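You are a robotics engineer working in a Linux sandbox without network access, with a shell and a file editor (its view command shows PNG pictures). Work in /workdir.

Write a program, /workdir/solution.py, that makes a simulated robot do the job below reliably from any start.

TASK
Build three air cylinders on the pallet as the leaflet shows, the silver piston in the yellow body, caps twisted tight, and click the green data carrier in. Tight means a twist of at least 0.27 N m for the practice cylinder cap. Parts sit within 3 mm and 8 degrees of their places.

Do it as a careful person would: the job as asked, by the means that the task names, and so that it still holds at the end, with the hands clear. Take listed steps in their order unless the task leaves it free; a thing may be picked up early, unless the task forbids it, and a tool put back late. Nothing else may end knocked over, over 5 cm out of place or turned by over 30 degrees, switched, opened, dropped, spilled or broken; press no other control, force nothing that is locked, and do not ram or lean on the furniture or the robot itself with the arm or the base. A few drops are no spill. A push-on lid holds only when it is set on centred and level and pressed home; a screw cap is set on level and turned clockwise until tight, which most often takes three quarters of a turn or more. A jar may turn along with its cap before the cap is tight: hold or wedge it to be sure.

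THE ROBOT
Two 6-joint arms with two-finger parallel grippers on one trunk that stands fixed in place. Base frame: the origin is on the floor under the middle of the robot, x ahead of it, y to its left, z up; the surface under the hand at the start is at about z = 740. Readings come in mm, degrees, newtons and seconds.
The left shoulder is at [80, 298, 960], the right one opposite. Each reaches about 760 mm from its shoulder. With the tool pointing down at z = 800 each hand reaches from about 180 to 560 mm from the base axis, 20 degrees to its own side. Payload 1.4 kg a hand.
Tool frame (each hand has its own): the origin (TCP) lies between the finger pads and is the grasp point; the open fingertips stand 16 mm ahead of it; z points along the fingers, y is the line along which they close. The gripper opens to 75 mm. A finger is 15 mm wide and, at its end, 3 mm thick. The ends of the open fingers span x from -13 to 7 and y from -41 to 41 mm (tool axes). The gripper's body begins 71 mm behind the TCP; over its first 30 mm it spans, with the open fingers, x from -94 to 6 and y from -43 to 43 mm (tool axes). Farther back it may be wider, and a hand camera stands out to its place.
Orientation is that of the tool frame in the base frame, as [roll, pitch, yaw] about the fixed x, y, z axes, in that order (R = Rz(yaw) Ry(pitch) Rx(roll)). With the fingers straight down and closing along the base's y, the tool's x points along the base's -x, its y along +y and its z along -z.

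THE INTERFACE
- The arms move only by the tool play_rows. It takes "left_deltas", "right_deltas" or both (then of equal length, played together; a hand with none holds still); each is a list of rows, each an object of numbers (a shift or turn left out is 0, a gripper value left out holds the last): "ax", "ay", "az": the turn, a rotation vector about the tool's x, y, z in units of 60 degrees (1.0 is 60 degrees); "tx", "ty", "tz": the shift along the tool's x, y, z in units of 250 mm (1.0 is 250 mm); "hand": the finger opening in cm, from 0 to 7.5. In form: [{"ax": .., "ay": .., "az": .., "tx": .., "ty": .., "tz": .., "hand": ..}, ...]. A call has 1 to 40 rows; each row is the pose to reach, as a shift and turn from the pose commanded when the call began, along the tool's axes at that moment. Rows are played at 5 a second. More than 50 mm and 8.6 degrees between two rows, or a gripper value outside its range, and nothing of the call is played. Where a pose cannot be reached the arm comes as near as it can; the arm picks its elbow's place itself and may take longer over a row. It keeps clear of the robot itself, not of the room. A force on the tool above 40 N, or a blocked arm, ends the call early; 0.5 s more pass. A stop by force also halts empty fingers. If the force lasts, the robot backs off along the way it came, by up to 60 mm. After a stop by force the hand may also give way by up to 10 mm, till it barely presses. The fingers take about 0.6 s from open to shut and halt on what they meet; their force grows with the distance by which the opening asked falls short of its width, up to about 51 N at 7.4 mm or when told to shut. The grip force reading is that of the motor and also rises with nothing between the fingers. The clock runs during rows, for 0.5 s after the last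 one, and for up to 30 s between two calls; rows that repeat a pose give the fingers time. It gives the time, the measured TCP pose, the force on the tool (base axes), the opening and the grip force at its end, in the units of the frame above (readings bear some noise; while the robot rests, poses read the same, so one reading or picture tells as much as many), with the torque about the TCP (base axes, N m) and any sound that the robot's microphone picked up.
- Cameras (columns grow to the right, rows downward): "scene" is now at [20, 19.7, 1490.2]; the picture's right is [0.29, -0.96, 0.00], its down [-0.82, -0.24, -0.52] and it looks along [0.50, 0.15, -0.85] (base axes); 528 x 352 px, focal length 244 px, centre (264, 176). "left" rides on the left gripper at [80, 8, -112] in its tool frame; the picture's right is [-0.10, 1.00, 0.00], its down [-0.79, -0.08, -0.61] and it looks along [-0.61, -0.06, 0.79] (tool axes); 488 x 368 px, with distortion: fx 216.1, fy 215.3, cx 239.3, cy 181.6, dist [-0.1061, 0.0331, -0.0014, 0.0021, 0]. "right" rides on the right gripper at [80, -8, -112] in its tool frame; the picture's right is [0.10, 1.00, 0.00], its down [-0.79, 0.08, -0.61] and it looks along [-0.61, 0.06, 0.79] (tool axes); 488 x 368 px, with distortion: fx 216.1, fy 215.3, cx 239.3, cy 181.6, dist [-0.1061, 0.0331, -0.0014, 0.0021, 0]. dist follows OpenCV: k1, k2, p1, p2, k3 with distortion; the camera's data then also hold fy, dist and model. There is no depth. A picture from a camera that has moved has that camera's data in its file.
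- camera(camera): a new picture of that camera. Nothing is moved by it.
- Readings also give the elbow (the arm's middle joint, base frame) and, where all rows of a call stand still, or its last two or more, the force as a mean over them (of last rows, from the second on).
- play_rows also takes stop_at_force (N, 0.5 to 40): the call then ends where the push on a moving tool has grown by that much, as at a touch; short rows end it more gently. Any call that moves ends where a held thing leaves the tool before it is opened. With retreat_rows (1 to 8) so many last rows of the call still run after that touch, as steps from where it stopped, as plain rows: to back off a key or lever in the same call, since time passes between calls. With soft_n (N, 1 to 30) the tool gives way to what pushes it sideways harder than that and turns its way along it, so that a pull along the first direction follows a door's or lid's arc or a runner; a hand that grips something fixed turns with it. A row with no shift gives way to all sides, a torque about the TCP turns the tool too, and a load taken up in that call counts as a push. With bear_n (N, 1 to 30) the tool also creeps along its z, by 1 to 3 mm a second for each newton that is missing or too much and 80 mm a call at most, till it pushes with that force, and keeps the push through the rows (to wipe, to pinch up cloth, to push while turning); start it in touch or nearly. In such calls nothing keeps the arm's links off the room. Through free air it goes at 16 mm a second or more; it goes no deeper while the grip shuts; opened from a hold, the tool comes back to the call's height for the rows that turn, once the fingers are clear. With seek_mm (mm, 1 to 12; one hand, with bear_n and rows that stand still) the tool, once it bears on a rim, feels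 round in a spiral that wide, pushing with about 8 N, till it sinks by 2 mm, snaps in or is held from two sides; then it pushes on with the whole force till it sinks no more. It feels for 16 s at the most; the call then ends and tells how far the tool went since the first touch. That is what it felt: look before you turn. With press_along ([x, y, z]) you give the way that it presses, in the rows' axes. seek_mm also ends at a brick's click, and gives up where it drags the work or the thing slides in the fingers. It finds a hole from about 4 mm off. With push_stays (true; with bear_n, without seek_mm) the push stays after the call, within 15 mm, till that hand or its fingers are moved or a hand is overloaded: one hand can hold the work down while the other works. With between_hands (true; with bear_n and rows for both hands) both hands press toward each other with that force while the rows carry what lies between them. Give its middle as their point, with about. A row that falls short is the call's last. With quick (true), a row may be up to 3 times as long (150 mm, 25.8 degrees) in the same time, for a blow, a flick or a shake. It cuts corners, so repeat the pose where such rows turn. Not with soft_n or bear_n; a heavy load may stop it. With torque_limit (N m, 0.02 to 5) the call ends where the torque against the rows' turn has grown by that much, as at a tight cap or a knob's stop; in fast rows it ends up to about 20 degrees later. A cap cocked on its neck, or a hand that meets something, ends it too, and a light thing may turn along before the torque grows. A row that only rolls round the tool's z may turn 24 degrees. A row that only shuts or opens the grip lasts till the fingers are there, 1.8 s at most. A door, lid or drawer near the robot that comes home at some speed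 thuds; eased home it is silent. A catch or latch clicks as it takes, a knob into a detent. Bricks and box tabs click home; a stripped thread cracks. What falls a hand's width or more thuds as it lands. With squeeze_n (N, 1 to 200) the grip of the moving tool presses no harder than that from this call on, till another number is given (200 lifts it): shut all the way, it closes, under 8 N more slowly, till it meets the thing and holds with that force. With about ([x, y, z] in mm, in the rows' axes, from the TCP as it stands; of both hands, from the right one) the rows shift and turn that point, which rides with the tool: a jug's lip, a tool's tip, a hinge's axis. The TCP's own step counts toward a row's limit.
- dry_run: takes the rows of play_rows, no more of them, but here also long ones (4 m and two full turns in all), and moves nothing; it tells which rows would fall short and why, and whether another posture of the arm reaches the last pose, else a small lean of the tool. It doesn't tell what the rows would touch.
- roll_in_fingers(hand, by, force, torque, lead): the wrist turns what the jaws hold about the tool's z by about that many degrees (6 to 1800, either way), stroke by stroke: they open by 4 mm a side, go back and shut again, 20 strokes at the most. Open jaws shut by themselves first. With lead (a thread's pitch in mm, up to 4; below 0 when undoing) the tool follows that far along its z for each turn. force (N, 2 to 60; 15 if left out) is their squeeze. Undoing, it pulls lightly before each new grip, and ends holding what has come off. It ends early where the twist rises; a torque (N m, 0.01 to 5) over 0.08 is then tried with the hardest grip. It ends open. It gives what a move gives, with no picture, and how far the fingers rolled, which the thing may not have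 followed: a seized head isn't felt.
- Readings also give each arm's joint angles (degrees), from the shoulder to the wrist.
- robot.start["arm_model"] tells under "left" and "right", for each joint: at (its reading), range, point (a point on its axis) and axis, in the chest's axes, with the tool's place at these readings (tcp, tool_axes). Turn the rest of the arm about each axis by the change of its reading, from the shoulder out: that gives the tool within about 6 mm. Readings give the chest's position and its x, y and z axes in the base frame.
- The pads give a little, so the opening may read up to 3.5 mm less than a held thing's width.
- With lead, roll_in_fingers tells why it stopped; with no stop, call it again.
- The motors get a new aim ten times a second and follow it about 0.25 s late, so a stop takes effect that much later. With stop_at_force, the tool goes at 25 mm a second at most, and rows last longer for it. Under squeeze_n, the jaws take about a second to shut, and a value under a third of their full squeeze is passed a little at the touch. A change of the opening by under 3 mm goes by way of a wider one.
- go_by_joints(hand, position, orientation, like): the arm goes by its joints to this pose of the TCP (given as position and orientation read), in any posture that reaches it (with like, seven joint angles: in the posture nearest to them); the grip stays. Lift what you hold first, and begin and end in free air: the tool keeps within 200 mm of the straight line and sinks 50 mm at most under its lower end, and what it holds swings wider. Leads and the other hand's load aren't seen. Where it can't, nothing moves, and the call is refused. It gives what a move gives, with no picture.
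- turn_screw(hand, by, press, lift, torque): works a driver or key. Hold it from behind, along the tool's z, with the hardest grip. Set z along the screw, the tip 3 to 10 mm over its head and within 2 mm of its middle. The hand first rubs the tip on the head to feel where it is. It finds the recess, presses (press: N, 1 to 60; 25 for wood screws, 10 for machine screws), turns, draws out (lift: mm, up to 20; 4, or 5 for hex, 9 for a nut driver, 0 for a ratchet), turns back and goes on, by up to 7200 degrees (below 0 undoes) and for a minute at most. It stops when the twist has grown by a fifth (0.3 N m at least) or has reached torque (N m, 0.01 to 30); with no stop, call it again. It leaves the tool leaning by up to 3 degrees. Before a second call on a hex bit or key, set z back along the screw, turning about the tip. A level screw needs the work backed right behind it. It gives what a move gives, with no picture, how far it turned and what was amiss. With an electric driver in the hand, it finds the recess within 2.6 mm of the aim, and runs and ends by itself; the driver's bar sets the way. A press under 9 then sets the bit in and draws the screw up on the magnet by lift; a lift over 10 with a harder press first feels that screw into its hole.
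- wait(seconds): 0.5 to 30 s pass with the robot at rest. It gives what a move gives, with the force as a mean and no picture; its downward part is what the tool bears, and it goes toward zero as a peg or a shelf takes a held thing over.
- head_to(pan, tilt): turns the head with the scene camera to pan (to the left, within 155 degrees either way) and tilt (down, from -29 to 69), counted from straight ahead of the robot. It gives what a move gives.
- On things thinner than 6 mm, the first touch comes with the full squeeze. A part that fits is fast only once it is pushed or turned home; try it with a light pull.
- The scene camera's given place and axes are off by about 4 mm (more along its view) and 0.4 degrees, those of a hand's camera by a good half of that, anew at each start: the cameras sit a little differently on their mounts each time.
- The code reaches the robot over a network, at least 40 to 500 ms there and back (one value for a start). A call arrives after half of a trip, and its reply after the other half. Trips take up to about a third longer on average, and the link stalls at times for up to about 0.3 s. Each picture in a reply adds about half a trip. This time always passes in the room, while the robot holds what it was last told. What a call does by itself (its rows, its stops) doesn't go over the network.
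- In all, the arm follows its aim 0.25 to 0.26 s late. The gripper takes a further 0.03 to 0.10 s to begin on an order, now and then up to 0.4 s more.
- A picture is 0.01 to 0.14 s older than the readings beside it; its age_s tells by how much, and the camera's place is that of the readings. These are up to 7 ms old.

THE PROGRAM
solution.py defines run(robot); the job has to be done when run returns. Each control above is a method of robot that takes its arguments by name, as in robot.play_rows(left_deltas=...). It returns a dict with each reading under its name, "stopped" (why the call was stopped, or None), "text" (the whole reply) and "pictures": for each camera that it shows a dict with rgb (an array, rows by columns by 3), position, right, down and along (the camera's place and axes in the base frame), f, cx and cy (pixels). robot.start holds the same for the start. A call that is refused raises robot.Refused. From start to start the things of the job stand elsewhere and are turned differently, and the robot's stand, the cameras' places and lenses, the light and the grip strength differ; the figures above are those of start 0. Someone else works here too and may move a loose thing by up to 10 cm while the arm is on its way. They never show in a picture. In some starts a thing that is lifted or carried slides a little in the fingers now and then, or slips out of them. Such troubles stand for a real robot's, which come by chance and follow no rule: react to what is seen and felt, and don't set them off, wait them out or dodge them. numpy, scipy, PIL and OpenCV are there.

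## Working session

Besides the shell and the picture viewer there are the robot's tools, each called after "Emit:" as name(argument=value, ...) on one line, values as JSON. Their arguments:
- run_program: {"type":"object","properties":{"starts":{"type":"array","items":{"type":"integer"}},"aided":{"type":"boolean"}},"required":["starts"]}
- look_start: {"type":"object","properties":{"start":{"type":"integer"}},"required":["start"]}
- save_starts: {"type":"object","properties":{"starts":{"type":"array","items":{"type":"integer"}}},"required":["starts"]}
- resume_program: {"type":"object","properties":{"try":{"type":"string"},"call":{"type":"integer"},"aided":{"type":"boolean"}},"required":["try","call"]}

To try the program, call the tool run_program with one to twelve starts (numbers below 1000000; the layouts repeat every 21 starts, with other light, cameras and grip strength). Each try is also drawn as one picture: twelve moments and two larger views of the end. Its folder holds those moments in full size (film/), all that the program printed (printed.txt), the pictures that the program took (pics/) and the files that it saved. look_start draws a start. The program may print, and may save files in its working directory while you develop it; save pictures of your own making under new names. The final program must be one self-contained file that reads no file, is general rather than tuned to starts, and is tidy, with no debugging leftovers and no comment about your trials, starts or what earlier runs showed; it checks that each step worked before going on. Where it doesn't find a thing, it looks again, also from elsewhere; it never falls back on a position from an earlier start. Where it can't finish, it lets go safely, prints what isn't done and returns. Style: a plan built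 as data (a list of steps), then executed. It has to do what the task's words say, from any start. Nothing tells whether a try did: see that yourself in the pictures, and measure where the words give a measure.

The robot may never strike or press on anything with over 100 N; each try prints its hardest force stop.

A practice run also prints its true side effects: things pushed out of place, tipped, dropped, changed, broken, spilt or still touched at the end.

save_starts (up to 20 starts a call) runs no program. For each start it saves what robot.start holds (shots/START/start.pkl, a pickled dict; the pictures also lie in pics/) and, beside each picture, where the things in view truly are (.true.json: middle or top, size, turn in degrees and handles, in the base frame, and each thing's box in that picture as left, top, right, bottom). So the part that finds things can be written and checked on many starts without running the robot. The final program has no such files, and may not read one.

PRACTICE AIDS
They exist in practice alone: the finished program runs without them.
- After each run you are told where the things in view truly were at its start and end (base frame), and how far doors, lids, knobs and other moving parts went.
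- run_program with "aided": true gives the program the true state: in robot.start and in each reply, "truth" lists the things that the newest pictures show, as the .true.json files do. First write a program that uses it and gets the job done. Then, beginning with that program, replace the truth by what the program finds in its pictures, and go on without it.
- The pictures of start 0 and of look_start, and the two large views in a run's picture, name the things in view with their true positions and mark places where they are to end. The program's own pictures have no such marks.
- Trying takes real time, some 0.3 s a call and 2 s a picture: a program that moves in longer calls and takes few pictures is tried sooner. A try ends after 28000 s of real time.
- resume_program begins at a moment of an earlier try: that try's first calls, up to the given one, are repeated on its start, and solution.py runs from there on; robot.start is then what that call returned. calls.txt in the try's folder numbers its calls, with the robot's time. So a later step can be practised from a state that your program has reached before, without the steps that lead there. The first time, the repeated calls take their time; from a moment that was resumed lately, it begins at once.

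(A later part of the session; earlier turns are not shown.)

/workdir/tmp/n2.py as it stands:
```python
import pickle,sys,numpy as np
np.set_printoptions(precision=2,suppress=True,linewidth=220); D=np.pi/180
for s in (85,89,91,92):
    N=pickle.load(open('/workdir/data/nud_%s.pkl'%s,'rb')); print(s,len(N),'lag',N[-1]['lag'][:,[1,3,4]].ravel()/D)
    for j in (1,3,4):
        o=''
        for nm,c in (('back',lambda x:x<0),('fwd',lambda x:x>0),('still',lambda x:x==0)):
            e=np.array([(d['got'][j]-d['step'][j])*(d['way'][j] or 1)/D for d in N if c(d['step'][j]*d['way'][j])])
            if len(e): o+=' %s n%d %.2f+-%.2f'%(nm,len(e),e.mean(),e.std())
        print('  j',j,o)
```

Emit:
run_program(starts=[96,97,98], aided=true)

```text
start 96: the program ran to its end; ended at 4061 s after 2459 calls; force stops 0; side effects: none; picture: runs/035_start96/film.png
truly, at the start (base frame, mm): practice pallet middle [558.0, 141.0, 754.0], turned -91.0 degrees; red practice cylinder body middle [428.0, 356.0, 755.0], turned -131.0 degrees; black practice piston middle [421.0, -69.0, 754.0], turned -168.0 degrees; practice spring middle [649.0, 45.0, 750.0], turned 123.0 degrees; yellow practice cylinder body middle [412.0, 222.0, 755.0], turned -169.0 degrees; silver practice piston middle [442.0, -181.0, 754.0], turned 15.0 degrees; practice spring middle [424.0, -122.0, 750.0], turned -166.0 degrees; white practice cylinder body middle [579.0, 540.0, 755.0], turned -7.0 degrees; black practice piston middle [517.0, -223.0, 754.0], turned 145.0 degrees; practice spring middle [432.0, 119.0, 750.0], turned 159.0 degrees; practice cylinder cap middle [585.0, 456.0, 768.0], turned -91.0 degrees; practice cylinder cap middle [584.0, 380.0, 768.0], turned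 -91.0 degrees; practice cylinder cap middle [583.0, 304.0, 768.0], turned -91.0 degrees; data carrier middle [650.0, -141.0, 750.0], turned 34.0 degrees; cylinder shell board middle [542.0, 381.0, 753.0], turned -91.0 degrees
truly, at the end (base frame, mm): practice pallet middle [558.0, 141.0, 754.0], turned -91.0 degrees; red practice cylinder body middle [572.0, 214.0, 777.0], turned -156.0 degrees; yellow practice cylinder body middle [571.0, 140.0, 777.0], turned -158.0 degrees; practice spring middle [310.0, -16.0, 750.0], turned 174.0 degrees; white practice cylinder body middle [579.0, 540.0, 755.0], turned -7.0 degrees; practice cylinder cap middle [585.0, 456.0, 768.0], turned -91.0 degrees; practice cylinder cap middle [572.0, 214.0, 791.0], turned 146.0 degrees; practice cylinder cap middle [583.0, 304.0, 768.0], turned -91.0 degrees; data carrier middle [370.0, 5.0, 750.0], turned -133.0 degrees; cylinder shell board middle [542.0, 381.0, 753.0], turned -91.0 degrees
set_body red - test drop
drop_in black piston red - test drop
drop_in silver piston yellow - test drop
drop_in spring red - test drop
tighten red - test drop
click_carrier - test drop
click_carrier - the carrier does not click
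click_carrier - no carrier could be taken
click_carrier - no carrier could be taken
click_carrier - no carrier could be taken
click_carrier - no carrier could be taken
FAILED click_carrier
calls 2460 pictures 475 cpu 610

start 97: the program ran to its end; ended at 3825 s after 2701 calls; force stops 0; side effects: none; picture: runs/035_start97/film.png
truly, at the start (base frame, mm): practice pallet middle [500.0, 175.0, 754.0], turned -91.0 degrees; red practice cylinder body middle [369.0, 228.0, 755.0], turned -23.0 degrees; black practice piston middle [467.0, -210.0, 754.0], turned -47.0 degrees; practice spring middle [424.0, -177.0, 750.0], turned 178.0 degrees; yellow practice cylinder body middle [489.0, 611.0, 755.0], turned -70.0 degrees; silver practice piston middle [383.0, 41.0, 754.0], turned 137.0 degrees; practice spring middle [596.0, 180.0, 750.0], turned 46.0 degrees; white practice cylinder body middle [391.0, 420.0, 755.0], turned 134.0 degrees; black practice piston middle [383.0, 127.0, 754.0], turned 54.0 degrees; practice spring middle [383.0, -158.0, 750.0], turned 115.0 degrees; practice cylinder cap middle [578.0, 530.0, 768.0], turned -89.0 degrees; practice cylinder cap middle [579.0, 454.0, 768.0], turned -89.0 degrees; practice cylinder cap middle [580.0, 378.0, 768.0], turned -89.0 degrees; data carrier middle [613.0, 97.0, 750.0], turned 146.0 degrees; piston and spring board middle [537.0, -66.0, 747.0], turned -92.0 degrees; cylinder shell board middle [537.0, 453.0, 753.0], turned -89.0 degrees
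truly, at the end (base frame, mm): practice pallet middle [500.0, 175.0, 754.0], turned -91.0 degrees; red practice cylinder body middle [515.0, 249.0, 777.0], turned -33.0 degrees; yellow practice cylinder body middle [514.0, 175.0, 777.0], turned -106.0 degrees; white practice cylinder body middle [391.0, 420.0, 755.0], turned 134.0 degrees; black practice piston middle [281.0, 185.0, 748.0], turned 63.0 degrees; practice spring middle [297.0, -40.0, 750.0], turned -42.0 degrees; practice cylinder cap middle [578.0, 530.0, 768.0], turned -89.0 degrees; practice cylinder cap middle [579.0, 454.0, 768.0], turned -89.0 degrees; practice cylinder cap middle [515.0, 249.0, 791.0], turned 147.0 degrees; data carrier middle [329.0, 120.0, 750.0], turned 42.0 degrees; cylinder shell board middle [537.0, 453.0, 753.0], turned -89.0 degrees
set_body red - test drop
drop_in black piston red - test drop
drop_in silver piston yellow - test drop
drop_in spring red - test drop
tighten red - test drop
click_carrier - test drop
click_carrier - no carrier could be taken
click_carrier - no carrier could be taken
click_carrier - no carrier could be taken
click_carrier - no carrier could be taken
click_carrier - no carrier could be taken
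FAILED click_carrier
calls 2702 pictures 498 cpu 666

start 98: the program ran to its end; ended at 3991 s after 2629 calls; force stops 0; side effects: none; picture: runs/035_start98/film.png
truly, at the start (base frame, mm): practice pallet middle [429.0, 49.0, 754.0], turned -2.0 degrees; red practice cylinder body middle [626.0, 495.0, 755.0], turned 67.0 degrees; black practice piston middle [447.0, 176.0, 754.0], turned -80.0 degrees; yellow practice cylinder body middle [559.0, 181.0, 755.0], turned -44.0 degrees; silver practice piston middle [388.0, -272.0, 754.0], turned 167.0 degrees; practice spring middle [458.0, -312.0, 750.0], turned 126.0 degrees; white practice cylinder body middle [380.0, 324.0, 755.0], turned -44.0 degrees; black practice piston middle [408.0, -184.0, 754.0], turned 140.0 degrees; practice spring middle [399.0, -79.0, 750.0], turned -49.0 degrees; practice cylinder cap middle [584.0, 431.0, 768.0], turned -95.0 degrees; practice cylinder cap middle [578.0, 356.0, 768.0], turned -95.0 degrees; practice cylinder cap middle [571.0, 280.0, 768.0], turned -95.0 degrees; data carrier middle [573.0, 50.0, 750.0], turned 73.0 degrees; piston and spring board middle [533.0, -163.0, 747.0], turned -96.0 degrees; cylinder shell board middle [536.0, 359.0, 753.0], turned -95.0 degrees
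truly, at the end (base frame, mm): practice pallet middle [429.0, 49.0, 754.0], turned -2.0 degrees; red practice cylinder body middle [355.0, 65.0, 777.0], turned -78.0 degrees; black practice piston middle [406.0, 186.0, 754.0], turned -80.0 degrees; practice spring middle [534.0, -305.0, 750.0], turned -82.0 degrees; yellow practice cylinder body middle [430.0, 62.0, 777.0], turned -62.0 degrees; silver practice piston middle [234.0, -284.0, 748.0], turned 54.0 degrees; practice spring middle [353.0, -304.0, 750.0], turned 87.0 degrees; white practice cylinder body middle [380.0, 324.0, 755.0], turned -44.0 degrees; practice cylinder cap middle [584.0, 431.0, 768.0], turned -95.0 degrees; practice cylinder cap middle [355.0, 65.0, 791.0], turned 86.0 degrees; practice cylinder cap middle [571.0, 280.0, 768.0], turned -95.0 degrees; data carrier middle [400.0, -67.0, 750.0], turned 104.0 degrees; cylinder shell board middle [536.0, 359.0, 753.0], turned -95.0 degrees
set_body red - test drop
drop_in black piston red - test drop
drop_in silver piston yellow - test drop
drop_in silver piston yellow - the fingers shut to 19 mm, which is not the part's width
drop_in silver piston yellow - the fingers shut to 19 mm, which is not the part's width
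drop_in silver piston yellow - the fingers shut to 19 mm, which is not the part's width
drop_in silver piston yellow - the fingers shut to 19 mm, which is not the part's width
drop_in silver piston yellow - the fingers shut to 19 mm, which is not the part's width
FAILED drop_in silver piston yellow
drop_in spring red - test drop
tighten red - test drop
click_carrier - test drop
click_carrier - no carrier could be taken
click_carrier - no carrier could be taken
click_carrier - no carrier could be taken
click_carrier - no carrier could be taken
click_carrier - a part has slipped out of the fingers
FAILED click_carrier
calls 2630 pictures 484 cpu 882
```

```bash
cd /workdir; sed -i 's#/workdir/data/nud_%s.pkl.%s#/workdir/runs/%s/nud.pkl'"'"'%s#; s/for s in (85,89,91,92)/for s in sys.argv[1:]/' tmp/n2.py; python tmp/n2.py 035_start96 035_start97 035_start98; grep -v 'NOT tracked\|pinch\|bore\|carry_to' runs/035_start96/trace.txt | cut -c1-170 | awk 'NR<125'
```

```text
035_start96 252 lag [1.28 1.55 0.5  1.54 1.36 0.4 ]
  j 1  back n38 -0.03+-0.24 fwd n71 0.02+-0.28 still n143 -0.03+-0.07
  j 3  back n100 0.28+-0.38 fwd n83 -0.34+-0.24 still n69 -0.01+-0.14
  j 4  back n22 0.20+-0.19 fwd n27 -0.16+-0.17 still n203 -0.01+-0.07
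035_start97 341 lag [1.2  1.56 1.12 1.56 1.78 0.77]
  j 1  back n48 0.05+-0.26 fwd n90 -0.02+-0.34 still n203 -0.02+-0.06
  j 3  back n149 0.38+-0.43 fwd n116 -0.42+-0.41 still n76 0.00+-0.13
  j 4  back n27 0.28+-0.18 fwd n33 -0.18+-0.20 still n281 -0.01+-0.09
035_start98 220 lag [1.72 1.74 0.89 1.45 1.54 0.69]
  j 1  back n46 0.24+-0.27 fwd n72 -0.14+-0.33 still n102 -0.06+-0.10
  j 3  back n82 0.20+-0.35 fwd n62 -0.12+-0.42 still n76 0.02+-0.18
  j 4  back n13 0.17+-0.15 fwd n16 -0.22+-0.18 still n191 0.00+-0.08
#0 look_around cpu 1
  #6 find_fixture pallet True [543.4 152.6 740. ]
  #6 find_fixture piston board True [547.  -92.5 740. ]
  #6 find_fixture shell board True [531.8 392.  740. ]
  #88 survey [('black piston', (416, -64), 7.7), ('cap', (582, 382), 7.3), ('yellow body', (407, 229), 6.7), ('cap', (580, 308), 5.8), ('black piston', (513, -218), 5.3),
#88 set_body red cpu 36
  #95 take red body [424.  360.6 755. ] l yaw+9 tilt15 c-4.6 lean 0
  #111   held [ 5.1  0.  30.6] w 47.0 q0.77 n92 s1 [ 0.2  0.2 -0.5] true [428.0, 355.0] z[810.0, 840.0] tilt 1 yaw -132.0 est-true [-3.2  4.7 -0.3]
  #113 FUMBLE red body [416.9 358.3 858. ]
set_body red - test drop
#117 set_body red cpu 43
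  #127 take red body [402.1 356.1 755. ] l yaw+9 tilt15 c-4.6 lean 0
  #144   held [ 5.7  0.  31.1] w 46.8 q0.69 n74 s1 [ 0.3  0.1 -0.5] true [406.0, 351.0] z[810.0, 840.0] tilt 0 yaw -132.0 est-true [-3.6  4.9 -0.7]
  #159   sink red body at rim [ 0.4 -0.3] from 7.0 to [-1.1 -0.3 -4.1] err [-0.2  0.2 -0.1]
  #164   seated true [571.0, 215.0] z[762.0, 792.0] tilt 0 yaw -150.0 est-true [-2.4  3.9  0. ]
#164 set_body yellow cpu 53
  #170 take yellow body [408.9 226.7 755. ] l yaw-12 tilt20 c-4.1 lean 0
  #186   held [ 6.   0.  29.1] w 47.0 q0.84 n132 s0 [-0.   0.2 -0.1] true [410.0, 222.0] z[807.0, 838.0] tilt 0 yaw -169.0 est-true [-2.7  5.  -0.6]
  #203   sink yellow body at rim [-0.  -0.1] from 6.2 to [-0.8 -0.  -4.2] err [0.1 0.4 0.1]
  #208   seated true [572.0, 140.0] z[762.0, 792.0] tilt 0 yaw -159.0 est-true [-3.3  4.8  0. ]
#208 drop_in black piston red cpu 61
  #217 take black piston [ 513.2 -218.5  753.5] r yaw+85 tilt10 c1.9 ASIDE lean 0
  #232   held [ 4.   0.  32.8] w 8.2 q0.87 n93 s1 [-0.7  0.6 -0.1] true [514.0, -224.0] z[805.0, 834.0] tilt 2 yaw 145.0 est-true [-3.9  5.4 -0.5]
  #245 set aside black piston [361.6  -1.1 753.5]
  #253 take black piston [362.3  -1.  753.5] l yaw-45 tilt10 c-29.7 lean 0
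  #269   held [ 2.9 -0.1 31.3] w 8.2 none true [365.0, -5.0] z[807.0, 835.0] tilt 0 yaw 104.0 est-true [-3.8  4.4 -0.7]
  #271 FUMBLE black piston [377.8 -16.8 849.8]
drop_in black piston red - test drop
#275 drop_in black piston red cpu 71
  #280 take black piston [417.3 -64.3 753.5] l yaw-46 tilt15 c-3.6 lean 0
  #301   held [ 6.6 -0.  31.5] w 8.2 none true [421.0, -67.0] z[805.0, 832.0] tilt 1 yaw -169.0 est-true [-4.5  4.2 -0.7]
  #325   sink black piston at rim [ 0.9 -0.4] from 7.0 to [-1.9 -0.5 -8.5] err [-0.6  0.5  0.2]
#337 drop_in silver piston yellow cpu 81
  #344 take silver piston [ 438.4 -176.3  753.5] r yaw+18 tilt10 c0.0 ASIDE lean 0
  #356   held [ 2.  -0.1 32. ] w 8.2 q0.92 n115 s0 [-0.   0.2  0. ] true [441.0, -180.0] z[806.0, 834.0] tilt 0 yaw 15.0 est-true [-3.9  4.8 -0.6]
  #362   SLID silver piston [2.  0.1 0.8] q0.67 n19 s2 [ 0.3 -2.  -0.7] true [368.0, -4.0] z[806.0, 834.0] tilt 1 yaw 41.0 est-true [-4.7  3.9 -1.3]
  #365   SLID silver piston [-0.5 -0.1 -2.1] q0.71 n16 s1 [-0.2  1.7 -1.3] true [369.0, -3.0] z[748.0, 776.0] tilt 0 yaw 41.0 est-true [-4.5  4.3  1.4]
  #369 set aside silver piston [361.1  -1.5 753.5]
  #377 take silver piston [362.3  -1.4 753.5] l yaw-45 tilt15 c-29.3 lean 0
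  #390   held [ 3.4  0.  31.2] w 8.5 none true [366.0, -7.0] z[807.0, 835.0] tilt 0 yaw 41.0 est-true [-4.   5.1 -0.6]
  #392 FUMBLE silver piston [355.7   6.  856.7]
  #393 heard thud
drop_in silver piston yellow - test drop
#396 drop_in silver piston yellow cpu 95
  #416 take silver piston [334.9  25.1 753.5] l yaw-45 tilt15 c-4.3 lean 0
  #432   held [ 5.  -0.  31.8] w 8.5 none true [340.0, 19.0] z[809.0, 837.0] tilt 1 yaw 40.0 est-true [-3.7  5.2 -0.7]
  #458   sink silver piston at rim [ 0.1 -0.6] from 6.8 to [-2.9 -0.8 -8.7] err [-0.3 -0.5 -0. ]
#471 drop_in spring red cpu 108
  #477 take spring [ 420.7 -117.2  750. ] l yaw-49 tilt20 c-0.1 lean 0
  #494   held [ 4.3 -0.1 28.2] w 18.8 none true [422.0, -121.0] z[805.0, 825.0] tilt 0 yaw -166.0 est-true [-3.9  4.5 -0.3]
  #496 FUMBLE spring [390.6 -82.7 841. ]
drop_in spring red - test drop
#500 drop_in spring red cpu 114
  #505 take spring [429.1 123.9 750. ] l yaw-25 tilt10 c-4.6 lean 0
  #520   held [ 2.4 -0.  27.8] w 19.0 q0.86 n47 s0 [-0.1  0.1  0.3] true [432.0, 120.0] z[808.0, 828.0] tilt 0 yaw 159.0 est-true [-3.5  4.5 -0.2]
  #539   sink spring at rim [-0.9  0.1] from 9.5 to [-2.4 -0.  -5.4] err [-0.1 -0.1  0.3]
#550 set_cap red cpu 122
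  #556 take cap [581.9 384.7 768. ] l yaw+9 tilt20 c-3.8 lean 0
  #572   held [ 1.1  0.  19.9] w 46.8 q0.89 n79 s0 [0.2 0.1 0.1] true [581.0, 380.0] z[801.0, 814.0] tilt 1 yaw -91.0 est-true [-2.6  4.2 -0.4]
  #591   sink cap at rim [ 0.2 -1. ] from 5.0 to [-0.3 -0.8 -2.1] err [-0.8  0.6 -0.1]
  #596   seated true [572.0, 215.0] z[785.0, 797.0] tilt 0 yaw -109.0 est-true [-3.2  4.2  0.1]
#596 tighten red cpu 128
  #599 take red cylinder [568.2 219.1 779.6] l yaw-9 tilt20 c-29.3 lean 0
  #612   held [ 6.9 -0.1 34.7] w 47.0 q0.80 n37 s1 [-0.3 -0.3  0. ] true [568.0, 215.0] z[802.0, 833.0] tilt 1 yaw -151.0 est-true [-3.7  4.6  1.1]
  #620 FUMBLE red cylinder [376.2  71.8 889.5]
  #621 heard thud
tighten red - test drop
#626 tighten red cpu 132
  #692 take red cylinder [381.1  65.3 757.5] l yaw-36 tilt15 c-4.6 lean 0
  #709   held [ 6.2  0.1 35.9] w 47.0 none true [385.0, 62.0] z[806.0, 836.0] tilt 0 yaw 178.0 est-true [-3.8  4.6  0.6]
  #731 handed over [9.9 0.  7.4] 47.0
  #747 from above [ 1.   1.  31.6] 62.0 true [376.0, 63.0] z[857.0, 916.0] tilt 34 yaw 170.0 est-true [-3.5  5.1 -0.2]
  #756 twist 0.07 0.08 0.03 0.03 0.19 0.32 0.29 0.80 w 46.5 free 87 True
  #769 from above [ 1.3 -0.4 19.9] 62.5 true [375.0, 60.0] z[852.0, 911.0] tilt 35 yaw 170.0 est-true [-3.4  4.8 -0.4]
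  #794   sink red cylinder at rim [ 0.1 -0.7] from 7.2 to [ 0.1 -0.9 -0.7] err [0.3 0.6 0.1]
  #799   seated true [572.0, 214.0] z[762.0, 792.0] tilt 0 yaw -156.0 est-true [-3.2  4.8 -0. ]
#799 click_carrier cpu 164
  #807 take carrier [ 645.9 -136.8  750. ] r yaw+1 tilt30 c7.7 ASIDE lean 0
  #827   held [ 5.7  0.  26. ] w 18.5 q0.92 n56 s0 [ 0.2  0.2 -0. ] true [648.0, -142.0] z[803.0, 822.0] tilt 0 yaw 34.0 est-true [-3.   4.4  0.7]
  #840 set aside carrier [379.4  -2.1 750. ]
  #848 take carrier [380.1  -2.1 750. ] l yaw-43 tilt15 c-29.8 lean 0
  #863   held [ 3.3 -0.  27.9] w 18.8 none true [384.0, -7.0] z[805.0, 824.0] tilt 1 yaw 76.0 est-true [-4.   4.8  0.6]
  #865 FUMBLE carrier [387.2  -8.2 848.1]
  #866 heard thud
click_carrier - test drop
#869 click_carrier cpu 175
  #896 take carrier [367.3   9.8 749.5] r yaw+134 tilt35 c7.0 ASIDE lean 90
  #916   held [-9.4  0.  22. ] w 18.8 q0.60 n104 s1 [-0.3  1.   0.1] true [372.0, 1.0] z[799.0, 827.0] tilt 90 yaw 47.0 est-true [-6.   6.9  0.3]
  #926   sink carrier at rim [-300.5  -65.1] from -16.4 to [-318.5  -61.5  -26.1] err [ 1.5  0.  -2.4]
  #929 set aside carrier [ 328.3 -122.8  750. ]
  #1050 take carrier [ 331.1 -119.6  750. ] l yaw-57 tilt15 c-4.8 lean 0
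  #1067   held [ 3.3 -0.  27.4] w 18.5 none true [335.0, -123.0] z[800.0, 819.0] tilt 179 yaw -89.0 est-true [-4.1  4.8 -0. ]
  #1087   sink carrier at rim [0.1 0.3] from 4.3 to [0.6 0.4 0.3] err [-0.1  0.2  0.3]
click_carrier - the carrier does not click
  #1107 set aside carrier [374.9   0.2 750. ]
#1107 look_around cpu 232
  #1194 survey [('cap', (580, 309), 5.8), ('cap', (583, 461), 5.1), ('spring', (645, 49), 3.7), ('spring', (306, -12), 3.4), ('white body', (577, 544), 2.7), ('black pist
#1194 click_carrier cpu 262
  #1199 take carrier [374.7   1.4 750. ] r yaw+44 tilt45 c-29.3 ASIDE lean 180
  #1216   held [-7.2  0.   8.1] w 18.5 q0.77 n153 s0 [ 0.1 -0.1  0.4] true [378.0, -5.0] z[809.0, 829.0] tilt 180 yaw -76.0 est-true [-3.1  6.5  0.2]
  #1229 set aside carrier [ 326.8 -123.   750.3]
  #1232 take carrier [ 327.3 -120.2  749.5] r yaw+33 tilt-20 c4.9 ASIDE lean 90
  #1245   held [11.1  0.  18.2] w 18.8 q0.90 n64 s0 [-0.  -0.1  0. ] true [333.0, -126.0] z[802.0, 830.0] tilt 89 yaw -56.0 est-true [-6.9  3.4 -0.8]
  #1258 set aside carrier [377.9  -4.6 750. ]
  #1266 take carrier [374.1  -9.5 750. ] l yaw-45 tilt45 c-29.6 ASIDE lean 180
  #1279   held [-8.3 -0.   8. ] w 18.5 none true [380.0, -15.0] z[810.0, 829.0] tilt 180 yaw -80.0 est-true [-3.2  5.2  0. ]
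  #1292 set aside carrier [297.2 163.4 751.1]
  #1295 take carrier [295.4 162.5 749.5] l yaw-31 tilt-20 c4.9 ASIDE lean 90
  #1311   held [10.2  0.  17.3] w 18.8 q0.85 n63 s1 [-0.5  0.6  0.7] true [302.0, 154.0] z[804.0, 832.0] tilt 90 yaw -120.0 est-true [-6.9  7.6 -0.9]
  #1324 set aside carrier [376.    3.6 750. ]
  #1327 take carrier [368.1   8.2 750. ] l yaw-43 tilt45 c-29.5 ASIDE lean 180
  #1341   held [-9.  -0.   7.6] w 18.5 none true [372.0, 4.0] z[808.0, 828.0] tilt 180 yaw -72.0 est-true [-3.7  5.1 -0.1]
  #1354 set aside carrier [299.3 124.  752. ]
  #1357 take carrier [301.1 128.4 749.5] l yaw-35 tilt-20 c4.9 ASIDE lean 90
  #1374   held [12.4  0.  16.9] w 18.8 q0.78 n26 s0 [ 0.2  0.2 -0.2] true [308.0, 120.0] z[804.0, 831.0] tilt 90 yaw -126.0 est-true [-7.2  8.6 -1.1]
  #1387 set aside carrier [377.1   1.5 750. ]
  #1390 take carrier [372.7   6.  750. ] l yaw-43 tilt45 c-29.5 ASIDE lean 180
  #1404   held [-9.1  0.   8.1] w 18.5 none true [376.0, 0.0] z[808.0, 828.0] tilt 180 yaw -101.0 est-true [-3.2  4.9  0.3]
  #1417 set aside carrier [299.5 164.1 752.2]
  #1420 take carrier [299.4 163.6 749.5] l yaw-30 tilt-20 c4.9 ASIDE lean 90
  #1438   held [11.7 -0.  15.6] w 18.8 q0.86 n64 s0 [ 0.2 -0.4 -0.1] true [305.0, 157.0] z[803.0, 831.0] tilt 90 yaw -120.0 est-true [-5.8  7.7 -0.4]
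  #1451 set aside carrier [377.5   2.1 750. ]
  #1454 take carrier [372.9   6.8 750. ] l yaw-43 tilt45 c-29.5 ASIDE lean 180
  #1467   held [-9.5  0.   8.2] w 18.5 none true [376.0, 1.0] z[807.0, 827.0] tilt 180 yaw -100.0 est-true [-3.7  5.5 -0.1]
```

```bash
cd /workdir && ls src dev tools && wc -l src/* && ls runs | tail -5
```

```text
dev:
aid.py
drop.py
e1.py
e10.py
e11.py
e12.py
e13.py
e14.py
e15.py
e16.py
e17.py
e2.py
e3.py
e4.py
e5.py
e6.py
e7.py
e8.py
e9.py
exp1.py
log.py
short.py
trace.py

src:
a_base.py
b_arm.py
c_view.py
d_things.py
e_find.py
f_world.py
g_ways.py
h_skills.py
i_job.py

tools:
ba.py
base.py
build.py
cam.py
cmds.py
drift.py
ed.py
edge.py
gather.py
jl.py
kin.py
lay.py
lay2.py
off.py
plot.py
ps.py
rep.py
rp.py
sheet.py
snap.py
   129 src/a_base.py
   312 src/b_arm.py
   230 src/c_view.py
   275 src/d_things.py
   180 src/e_find.py
   279 src/f_world.py
   158 src/g_ways.py
   388 src/h_skills.py
   274 src/i_job.py
  2225 total
034_start94
034_start95
035_start96
035_start97
035_start98
```

```bash
cd /workdir && cat src/a_base.py src/b_arm.py
```

```text
"""Builds three air cylinders on the pallet and clicks the data carrier in.

Lengths are in mm and angles in radians unless a name says otherwise. One Gaussian belief holds
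the errors of both arms and of the cameras together with the pose of every thing; each picture
sharpens it by fitting the things' edges. The job itself is the list PLAN at the end of the file.
"""
from contextlib import suppress
from dataclasses import dataclass, field, replace

import cv2
import numpy as np
from scipy.spatial.transform import Rotation

DEG = np.pi / 180
UP = np.array([0.0, 0.0, 1.0])
TABLE = 740.0


class Trouble(Exception):
    """A step did not work out."""


# ---------------------------------------------------------------- geometry

def rot(vector):
    return Rotation.from_rotvec(vector).as_matrix()


def turn_of(matrix):
    return Rotation.from_matrix(matrix).as_rotvec()


def norm(v):
    return np.sqrt(np.einsum("...i,...i", v, v))


def unit(v):
    v = np.asarray(v, float)
    return v / (norm(v)[..., None] + 1e-12)


def wrap(angle):
    return (angle + np.pi) % (2 * np.pi) - np.pi


def lean_of(axis):
    """The angle between an axis and the vertical."""
    return np.arccos(np.clip(axis[2], -1, 1))


def stands(axes):
    return lean_of(axes[:, 2]) < 40 * DEG


def turn_between(a, b):
    """The shortest rotation that takes direction a to direction b."""
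    cross = np.cross(a, b)
    return rot(unit(cross) * np.arctan2(norm(cross), a @ b))


def tool_axes(yaw, tilt):
    """Fingers down and closing across the heading yaw; tilt swings their tips along it."""
    return rot(UP * yaw) @ rot([0, -tilt, 0]) @ np.diag([-1.0, 1.0, -1.0])


def carried(twists, arm):
    """Twists (6 x n: shift, turn) taken about a point that lies arm away."""
    return np.vstack([twists[:3] + np.cross(twists[3:].T, arm).T, twists[3:]])


def turned(axes, twists):
    return np.vstack([axes @ twists[:3], axes @ twists[3:]])


class Belief:
    """A Gaussian over named blocks of unknowns."""

    def __init__(self):
        self.mean, self.cov, self.place = np.zeros(0), np.zeros((0, 0)), {}

    def __getitem__(self, key):
        return self.mean[self.place[key]]

    def put(self, key, mean, sigma):
        """Starts a block afresh; sigma is a list of deviations or a covariance."""
        if key not in self.place:
            self.place[key] = slice(len(self.mean), len(self.mean) + len(mean))
            self.mean, self.cov = np.pad(self.mean, (0, len(mean))), np.pad(self.cov, (0, len(mean)))
        self.fade(key, 0.0, sigma)
        self.mean[self.place[key]] = mean

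    def fade(self, key, keep, sigma):
        """Lets a block forget: keep is the share of it that stays."""
        at = self.place[key]
        self.mean[at] *= keep
        self.cov[at] *= keep
        self.cov[:, at] *= keep
        self.loosen(key, sigma, 1 - keep ** 2)

    def loosen(self, key, sigma, share=1.0):
        at, sigma = self.place[key], np.asarray(sigma, float)
        self.cov[at, at] += share * (sigma if sigma.ndim == 2 else np.diag(sigma ** 2))

    def derive(self, key, mean, slopes):
        """Makes a block a linear function of what is believed now."""
        at, cross = self.place[key], slopes @ self.cov
        own = cross @ slopes.T
        self.cov[at], self.cov[:, at] = cross, cross.T
        self.cov[at, at] = own
        self.mean[at] = mean

    def slopes(self, parts):
        """One matrix over all unknowns from the matrices of single blocks."""
        matrix = np.zeros((len(next(iter(parts.values()))), len(self.mean)))
        for key, part in parts.items():
            matrix[:, self.place[key]] += part
        return matrix

    def spread(self, slopes):
        return slopes @ self.cov @ slopes.T

    def learn(self, slopes, miss, noise):
        """Takes in that slopes @ (truth - mean) was measured as miss, with covariance noise."""
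        gain = self.cov @ slopes.T @ np.linalg.inv(self.spread(slopes) + noise)
        self.mean += gain @ miss
        self.cov -= gain @ slopes @ self.cov
        self.cov = (self.cov + self.cov.T) / 2


# ---------------------------------------------------------------- the arms

JOINTS = [0, 1, 3, 4, 5, 6]
TIP = np.array([0.0, 0.0, 17.0])
MIDDLE = np.array([0, 40, 80, 60, 90, 0]) * DEG
FRICTION = np.array([[0.40, 1.55, 0.60, 1.15, 1.0, 0.85], [0.40, 1.85, 1.20, 1.15, 1.0, 0.85]]) * DEG
STIFFNESS = np.array([80, 80, 80, 10, 10, 10]) * 1000.0
PLAY = 0.12 * DEG
# The elbow is kept bent by this much: nearer to straight, small moves of the tool take large ones of the joints.
BENT = 31 * DEG
FINE, RUN_UP = [1, 3, 4], np.array([0, 0.8, 0, 1.5, 1.5, 0]) * DEG
WIND_UP = np.array([4, 12, 6, 4, 4, 6])
# How the true joint angles differ from their readings: offset, scale, sag and wind-up.
JOINT_ERROR = np.array([[0, 0, 0, 0, 0, 0], [0, 0, 0, 0, 0, 0], [0, 0, 0, 0.4, 0.2, 0],
                        [-0.14, -0.04, -0.02, -0.03, -0.11, -0.06]])
JOINT_DOUBT = np.array([[1.5, 1.2, 1.5, 1.8, 1.8, 2.0], [1.4, 1.2, 0.8, 0.7, 0.6, 0.3], [0, 0.1, 0.1, 0.4, 0.3, 0],
                        [0.03] * 6])
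# Errors of the build: the mounting's shift and lean, link lengths, skew of the axes.
BUILD_DOUBT = np.r_[6, 6, 3, 0.9 * DEG, 0.9 * DEG, [2.5] * 3, [1.5] * 3, [0.2 * DEG] * 10]
WOBBLE = np.r_[np.array([0.05, 0.06, 0.08, 0.08, 0.08, 0.08]) * DEG, 0.6, 0.6, 0.6]
MOUNT_DOUBT = np.r_[2.3, 2.0, 2.3, [0.25 * DEG] * 3]


class Arm:
    """One arm: its kinematics, what is believed of its errors, and moves that allow for friction."""

    def __init__(self, robot, belief, name):
        self.robot, self.belief, self.name = robot, belief, name
        self.side = 1 if name == "left" else -1
        model, chest = robot.start["arm_model"][name], np.array(robot.start["chest position"])
        self.zero = np.array(model["at"])[JOINTS] * DEG
        self.limits = np.array(model["range"])[JOINTS] * DEG
        self.points, self.axes = np.array(model["point"])[JOINTS] + chest, unit(np.array(model["axis"])[JOINTS])
        self.tool = np.array(model["tcp"]) + chest, rot(turn_of(np.array(model["tool_axes"]).T))
        belief.put((name, "joints"), JOINT_ERROR.ravel(), JOINT_DOUBT.ravel())
        for key, doubt in (("build", BUILD_DOUBT), ("wobble", WOBBLE), ("mount", MOUNT_DOUBT)):
            belief.put((name, key), 0 * doubt, doubt)
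        self.q, self.slack, self.lag = self.zero, np.zeros(6), FRICTION.copy()
        self.overrun, self.reading, self.partner = np.full(6, 0.12 * DEG), None, None
        self.take(robot.start)
        self.aim, self.held, self.adrift, self.parked = self.q, None, False, False
        place, axes = self.chain(self.q)[:2]
        eye, sight = camera_pose(robot.start["pictures"][name])
        self.mount = axes.T @ (eye - place), axes.T @ sight

    # -- kinematics

    def chain(self, q):
        """The tool's place and axes, and each joint's point and axis, at joint angles q."""
        turns = rot(self.axes * (q - self.zero)[:, None])
        axes, shift, points, directions = np.eye(3), np.zeros(3), [], []
        for point, axis, turn in zip(self.points, self.axes, turns):
            points.append(axes @ point + shift)
            directions.append(axes @ axis)
            axes, shift = axes @ turn, shift + axes @ (point - turn @ point)
        return axes @ self.tool[0] + shift, axes @ self.tool[1], np.array(points), np.array(directions)

    def jacobian(self, q):
        place, axes, points, directions = self.chain(q)
        return place, axes, np.vstack([np.cross(directions, place - points).T, directions.T])

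    def solve(self, place, axes, seed=None, bent=BENT):
        """Joint angles for a pose of the model's tool, and whether they reach it."""
        q = self.facing(place) if seed is None else seed
        weight = np.r_[1, 1, 1, 200, 200, 200]
        for _ in range(14):
            at, now, slopes = self.jacobian(q)
            miss, slopes = np.r_[place - at, turn_of(axes @ now.T)] * weight, slopes * weight[:, None]
            if norm(miss) < 0.02:
                break
            matrix, pull = slopes.T @ slopes + 9 * np.eye(6), slopes.T @ miss
            if q[2] + np.linalg.solve(matrix, pull)[2] < bent:
                matrix[2], pull[2] = np.eye(6)[2], bent - q[2]
            step = np.linalg.solve(matrix, pull)
            q = np.clip(q + step * min(1, 0.4 / abs(step).max()), *self.limits.T)
        return q, norm(miss) < 0.5

    def heading(self, place):
        """The direction from the shoulder to a place."""
        return np.arctan2(*(place[:2] - self.points[0, :2])[::-1])

    def strain(self, q):
        """How awkward readings are: the elbow nearly straight, or shoulder and wrist moving the fingertips alike.
        It is endless near the ends of the joints' ranges."""
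        _, axes, slopes = self.jacobian(q)
        freedom = abs(np.linalg.det(unit(carried(slopes, axes @ TIP)[:3, FINE].T)))
        if q[2] < BENT + 3 * DEG or freedom < 0.25 or (abs(q[:, None] - self.limits) < 5 * DEG).any():
            return np.inf
        return max(62 * DEG - q[2], 0) / (8 * DEG) + 8 * max(0.65 - freedom, 0)

    def facing(self, place):
        return MIDDLE + np.r_[self.heading(place) * self.axes[0, 2], np.zeros(5)]

    def true_pose(self, q=None, with_slopes=False):
        """Where the tool is believed truly to be at readings q, and how that hangs on the belief."""
        here = q is None
        q = self.q if here else q
        place, _, points, directions = self.chain(q)
        masses = [1.2, 0.9, 0.4, 0.4, 0.8]
        centres = [points[1:3].mean(0), points[2:4].mean(0), points[3], points[4], 0.6 * points[5] + 0.4 * place]
        borne = np.array([[1, 1, 1, 1, 1]] * 2 + [[0, 1, 1, 1, 1], [0, 0, 0, 1, 1]] + [[0, 0, 0, 0, 1]] * 2) * masses
        weight = (np.cross(borne @ centres - borne.sum(1)[:, None] * points, -9.81e-3 * UP) * directions).sum(1)
        causes = np.array([np.ones(6), q - MIDDLE, weight, here * np.clip((self.aim - q) / DEG, -WIND_UP, WIND_UP)]) * DEG
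        wobble, joints = self.belief[self.name, "wobble"], self.belief[self.name, "joints"].reshape(4, 6)
        error = (causes * joints).sum(0) + wobble[:6]
        error[0] -= PLAY * self.slack[0]
        place, axes, points, directions = self.chain(q + error)
        shifts = np.vstack([np.eye(3), unit(np.diff(points, axis=0)[1:4]), directions[4],
                            np.cross(directions[4], directions[3]), np.cross(directions[4], directions[5])])
        across = unit(np.cross(directions[1:], np.diff(points, axis=0)))
        skews = np.vstack([np.eye(3)[:2], across, np.cross(across, directions[1:])])
        pivots = np.vstack([points[[0, 0]], points[1:], points[1:]])
        shifts, skews = np.hstack([shifts, 0 * shifts]), np.hstack([np.cross(skews, place - pivots), skews])
        build = np.vstack([shifts[:3], skews[:2], shifts[3:], skews[2:]]).T
        twist = build @ self.belief[self.name, "build"]
        pose = place + twist[:3] + wobble[6:], rot(twist[3:]) @ axes
        if not with_slopes:
            return pose
        moves = np.vstack([np.cross(directions, place - points).T, directions.T])
        return pose + (self.belief.slopes({(self.name, "joints"): np.hstack([moves * cause for cause in causes]),
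                                           (self.name, "build"): build,
                                           (self.name, "wobble"): np.hstack([moves, np.eye(6, 3)])}),)

    def joints_for(self, place, axes, seed=None):
        """The readings at which the tool truly has this pose, and whether the arm reaches it."""
        q = self.solve(place, axes, seed)[0] if seed is None else seed
        for _ in range(3):
            (true_place, true_axes), (model_place, model_axes) = self.true_pose(q), self.chain(q)[:2]
            q, reached = self.solve(place - true_place + model_place, axes @ true_axes.T @ model_axes, q)
        return q, reached

    def doubt(self, share):
        """Takes back a share of what was learnt about the arm's errors."""
        self.belief.loosen((self.name, "joints"), JOINT_DOUBT.ravel(), share)
        self.belief.loosen((self.name, "build"), BUILD_DOUBT, share)

    # -- readings

    def moved_to(self, q):
        step = q - self.q
        self.slack = np.clip(self.slack + step / PLAY, -1, 1)
        self.belief.fade((self.name, "wobble"), np.exp(-np.sqrt(norm(step) / 2)), WOBBLE)
        self.q = q

    def take(self, reply):
        reading = [list(reply[self.name + key]) for key in ("_position", "_orientation", "_joint angles")]
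        if reading != self.reading:
            axes = Rotation.from_euler("xyz", reading[1], degrees=True).as_matrix()
            self.moved_to(self.solve(np.array(reading[0]), axes, np.array(reading[2])[JOINTS] * DEG, 0)[0])
        self.reading, self.width = reading, reply[self.name + "_gripper_width"]
        self.moment = np.array(reply[self.name + "_moment"])

    def call(self, control, **arguments):
        try:
            reply = getattr(self.robot, control)(**arguments)
        except self.robot.Refused as refusal:
            raise Trouble(f"the {self.name} arm refuses: {refusal}") from refusal
        self.take(reply)
        self.partner.take(reply)
        return reply

    def has_lost_load(self):
        return self.held is not None and self.width < self.held.shape.width - 4.5

    def picture(self):
        """A picture from the hand's camera, once the arm has come to rest and has been read."""
        self.call("wait", seconds=0.5)
        if self.has_lost_load() or self.partner.has_lost_load():
            raise Trouble("a part has slipped out of the fingers")
        return self.robot.camera(camera=self.name)["pictures"][self.name]

    # -- moving

    def rows(self, aims):
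        """The commanded joint angles aims with their poses, filled in so that no step is too long."""
        poses = [self.chain(self.aim)[:2] + (self.aim,)]
        for aim in aims:
            count, longest = 0, 1.0
            while longest >= 1:
                count = int(count * longest) + 1
                steps = [self.chain(q)[:2] + (q,) for q in np.linspace(poses[-1][2], aim, count + 1)]
                longest = max(max(norm(b[0] - a[0]) / 48, norm(turn_of(b[1] @ a[1].T)) / (8.3 * DEG), abs(b[2] - a[2])[2] / (6 * DEG))
                              for a, b in zip(steps, steps[1:]))
            poses += steps[1:]
        return poses[1:]

    def play(self, aims, opening=None, **options):
        """Commands a series of joint angles."""
        poses = self.rows([np.clip(aim, *self.limits.T) for aim in aims])
        self.parked = False
        for first in range(0, len(poses), 40):
            origin, frame = self.chain(self.aim)[:2]
            rows = [dict(zip(("tx", "ty", "tz", "ax", "ay", "az"),
                             np.r_[frame.T @ (place - origin) / 250, turn_of(frame.T @ axes) / (60 * DEG)].tolist()))
                    for place, axes, _ in poses[first:first + 40]]
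            if opening is not None:
                rows = [dict(row, hand=float(opening) / 10) for row in rows]
            reply = self.call("play_rows", **{self.name + "_deltas": rows}, **options)
            self.aim = poses[first:first + 40][-1][2]
            if reply["stopped"]:
                self.aim, self.adrift = self.q, True
                raise Trouble(f"the {self.name} arm {reply['stopped']}")
        return reply

    def pulling(self, direction):
        """How far the command must lead each joint to move it in the given direction, or to rest it."""
        return (self.lag[0] - self.lag[1]) / 2 + direction * self.lag.mean(0)

    def follow(self, path, opening=None, load=None, extra=0.0, **options):
        """Moves through a series of readings, leading each joint by its friction (and by extra) and pressing
        with load, a force and a torque. Moves through free air teach the friction."""
        turning, way, aims = self.q, np.zeros(6), []
        for last, q in zip([self.q] + path, path):
            before, way = way, np.where(abs(q - last) > 1e-5, np.sign(q - last), way)
            turning = np.where(way == before, turning, last)
            bearing = 0 if load is None else load @ self.jacobian(q)[2] / STIFFNESS
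            aims.append(q + self.pulling(way) + way * extra + bearing)
        reply = self.play(aims + aims[-1:], opening, **options)
        if load is None:
            moved = way * (self.q - turning) > 0.1 * DEG
            for row, sign in enumerate((1, -1)):
                seen = np.clip(sign * (self.aim - self.q), FRICTION[row] * 0.3, FRICTION[row] * 1.7 + 0.2 * DEG)
                self.lag[row] += 0.25 * (moved & (way == sign)) * (seen - self.lag[row])
        return reply

    def line(self, place, axes, step=30.0):
        """Readings along the straight way from the tool's true pose to another."""
        origin, frame = self.true_pose(self.q)
        turn = turn_of(axes @ frame.T)
        count = int(max(norm(place - origin) / step, norm(turn) / (6 * DEG))) + 1
        path = [self.q]
        for share in np.arange(1, count + 1) / count:
            path.append(self.joints_for(origin + (place - origin) * share, rot(turn * share) @ frame, path[-1])[0])
        return path[1:]

    def go(self, place, axes, opening=None, step=30.0):
        return self.follow(self.line(place, axes, step), opening)

    def swing(self, goal, opening=None):
        """Goes to readings by the joints, but does not let the tool sag on the way. Small errors in the
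        command add up from call to call, so it is then given anew."""
        heights, path = (self.chain(self.q)[0][2], self.chain(goal)[0][2]), []
        for share in np.linspace(0, 1, int(abs(goal - self.q).max() / (15 * DEG)) + 2)[1:-1]:
            q = self.q + (goal - self.q) * share
            place, axes = self.chain(q)[:2]
            path.append(self.solve(np.r_[place[:2], max(place[2], np.interp(share, (0, 1), heights))], axes, q)[0])
        self.follow(path + [goal], opening)
        with suppress(Trouble):
            self.jump(self.aim)

    def shift(self, by, step=10.0):
        place, axes = self.true_pose(self.q)
        return self.go(place + by, axes, step=step)

    def slopes_at(self, point):
        """How a point of the tool shifts with each joint."""
        _, axes, slopes = self.jacobian(self.q)
        return carried(slopes, axes @ point)[:3]

    def at(self, point):
        place, axes = self.true_pose(self.q)
        return place + axes @ point

    def seek(self, force):
        """Bears straight down and feels round for a hole. Returns what was heard."""
        reply = self.call("play_rows", **{self.name + "_deltas": [{"tx": 0}] * 3}, bear_n=force, seek_mm=4,
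                          press_along=(-self.true_pose()[1][2]).tolist())
        self.aim, self.adrift = self.q, True
        return str(reply.get("heard"))

    def dip(self, point):
        """The step of the shoulder alone that lowers a point of the tool by 1 mm, and the point's shift."""
        slope = self.slopes_at(point)[:, 1]
        return -np.eye(6)[1] / slope[2], -slope / slope[2]

    def sink(self, point, depth, pace=3.0, **options):
        """Lowers a point of the tool by a short way, slowly, along the shoulder's arc."""
        step, count = self.dip(point)[0] * depth, int(abs(depth) / pace) + 1
        return self.follow([self.q + step * share for share in np.arange(1, count + 1) / count], **options)

    def nudge(self, step, way):
        """Moves joints by small steps. They stick and slip, so each takes a run-up and arrives going its way.
        The shoulder needs the most time to draw back."""
        goal, way = self.q + step, way * (step != 0)
        rest, lead = goal + self.pulling(0), way * FRICTION.mean(0)
        back = rest - lead - way * RUN_UP
        self.play([np.where(np.arange(6) == 1, back, self.aim)] * int(way[1] != 0) + [back] + [rest + lead - way * self.overrun] * 2)
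        self.overrun = np.clip(self.overrun + 0.4 * way * (self.q - goal), -0.6 * DEG, 0.8 * DEG)

    def trim(self, point, target, above=0.0, across=0.5, height=1.5):
        """Brings a point of the tool to where sinking by above takes it to a target close by, with the shoulder
        and the wrist. Returns how far it would then miss the target sideways."""
        for attempt in range(13):
            slopes, step = self.slopes_at(point), -above * self.dip(point)[0]
            step[FINE] += np.linalg.solve(slopes[:, FINE], target - self.at(point))
            misses = abs(step) * norm(slopes.T)
            off = misses > np.where(np.arange(6) == 1, height, across) * (1 + attempt / 12)
            if attempt == 12 or not off.any():
                return norm(misses[3:])
            self.nudge(step * off, np.where(slopes[2] > 40, -1, 1))

    def jump(self, q):
        """Goes by the joints, which also makes the command known."""
        place, axes = self.chain(q)[:2]
        angles = Rotation.from_matrix(axes).as_euler("xyz", degrees=True)
        self.call("go_by_joints", hand=self.name, position=place.tolist(), orientation=angles.tolist(),
                  like=np.insert(q / DEG, 2, 0).tolist())
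        self.aim, self.adrift = q, False

    def grip(self, opening, squeeze=200):
        """Sets the fingers and gives them time."""
        return self.play([self.aim] * 2, opening, squeeze_n=squeeze)
```

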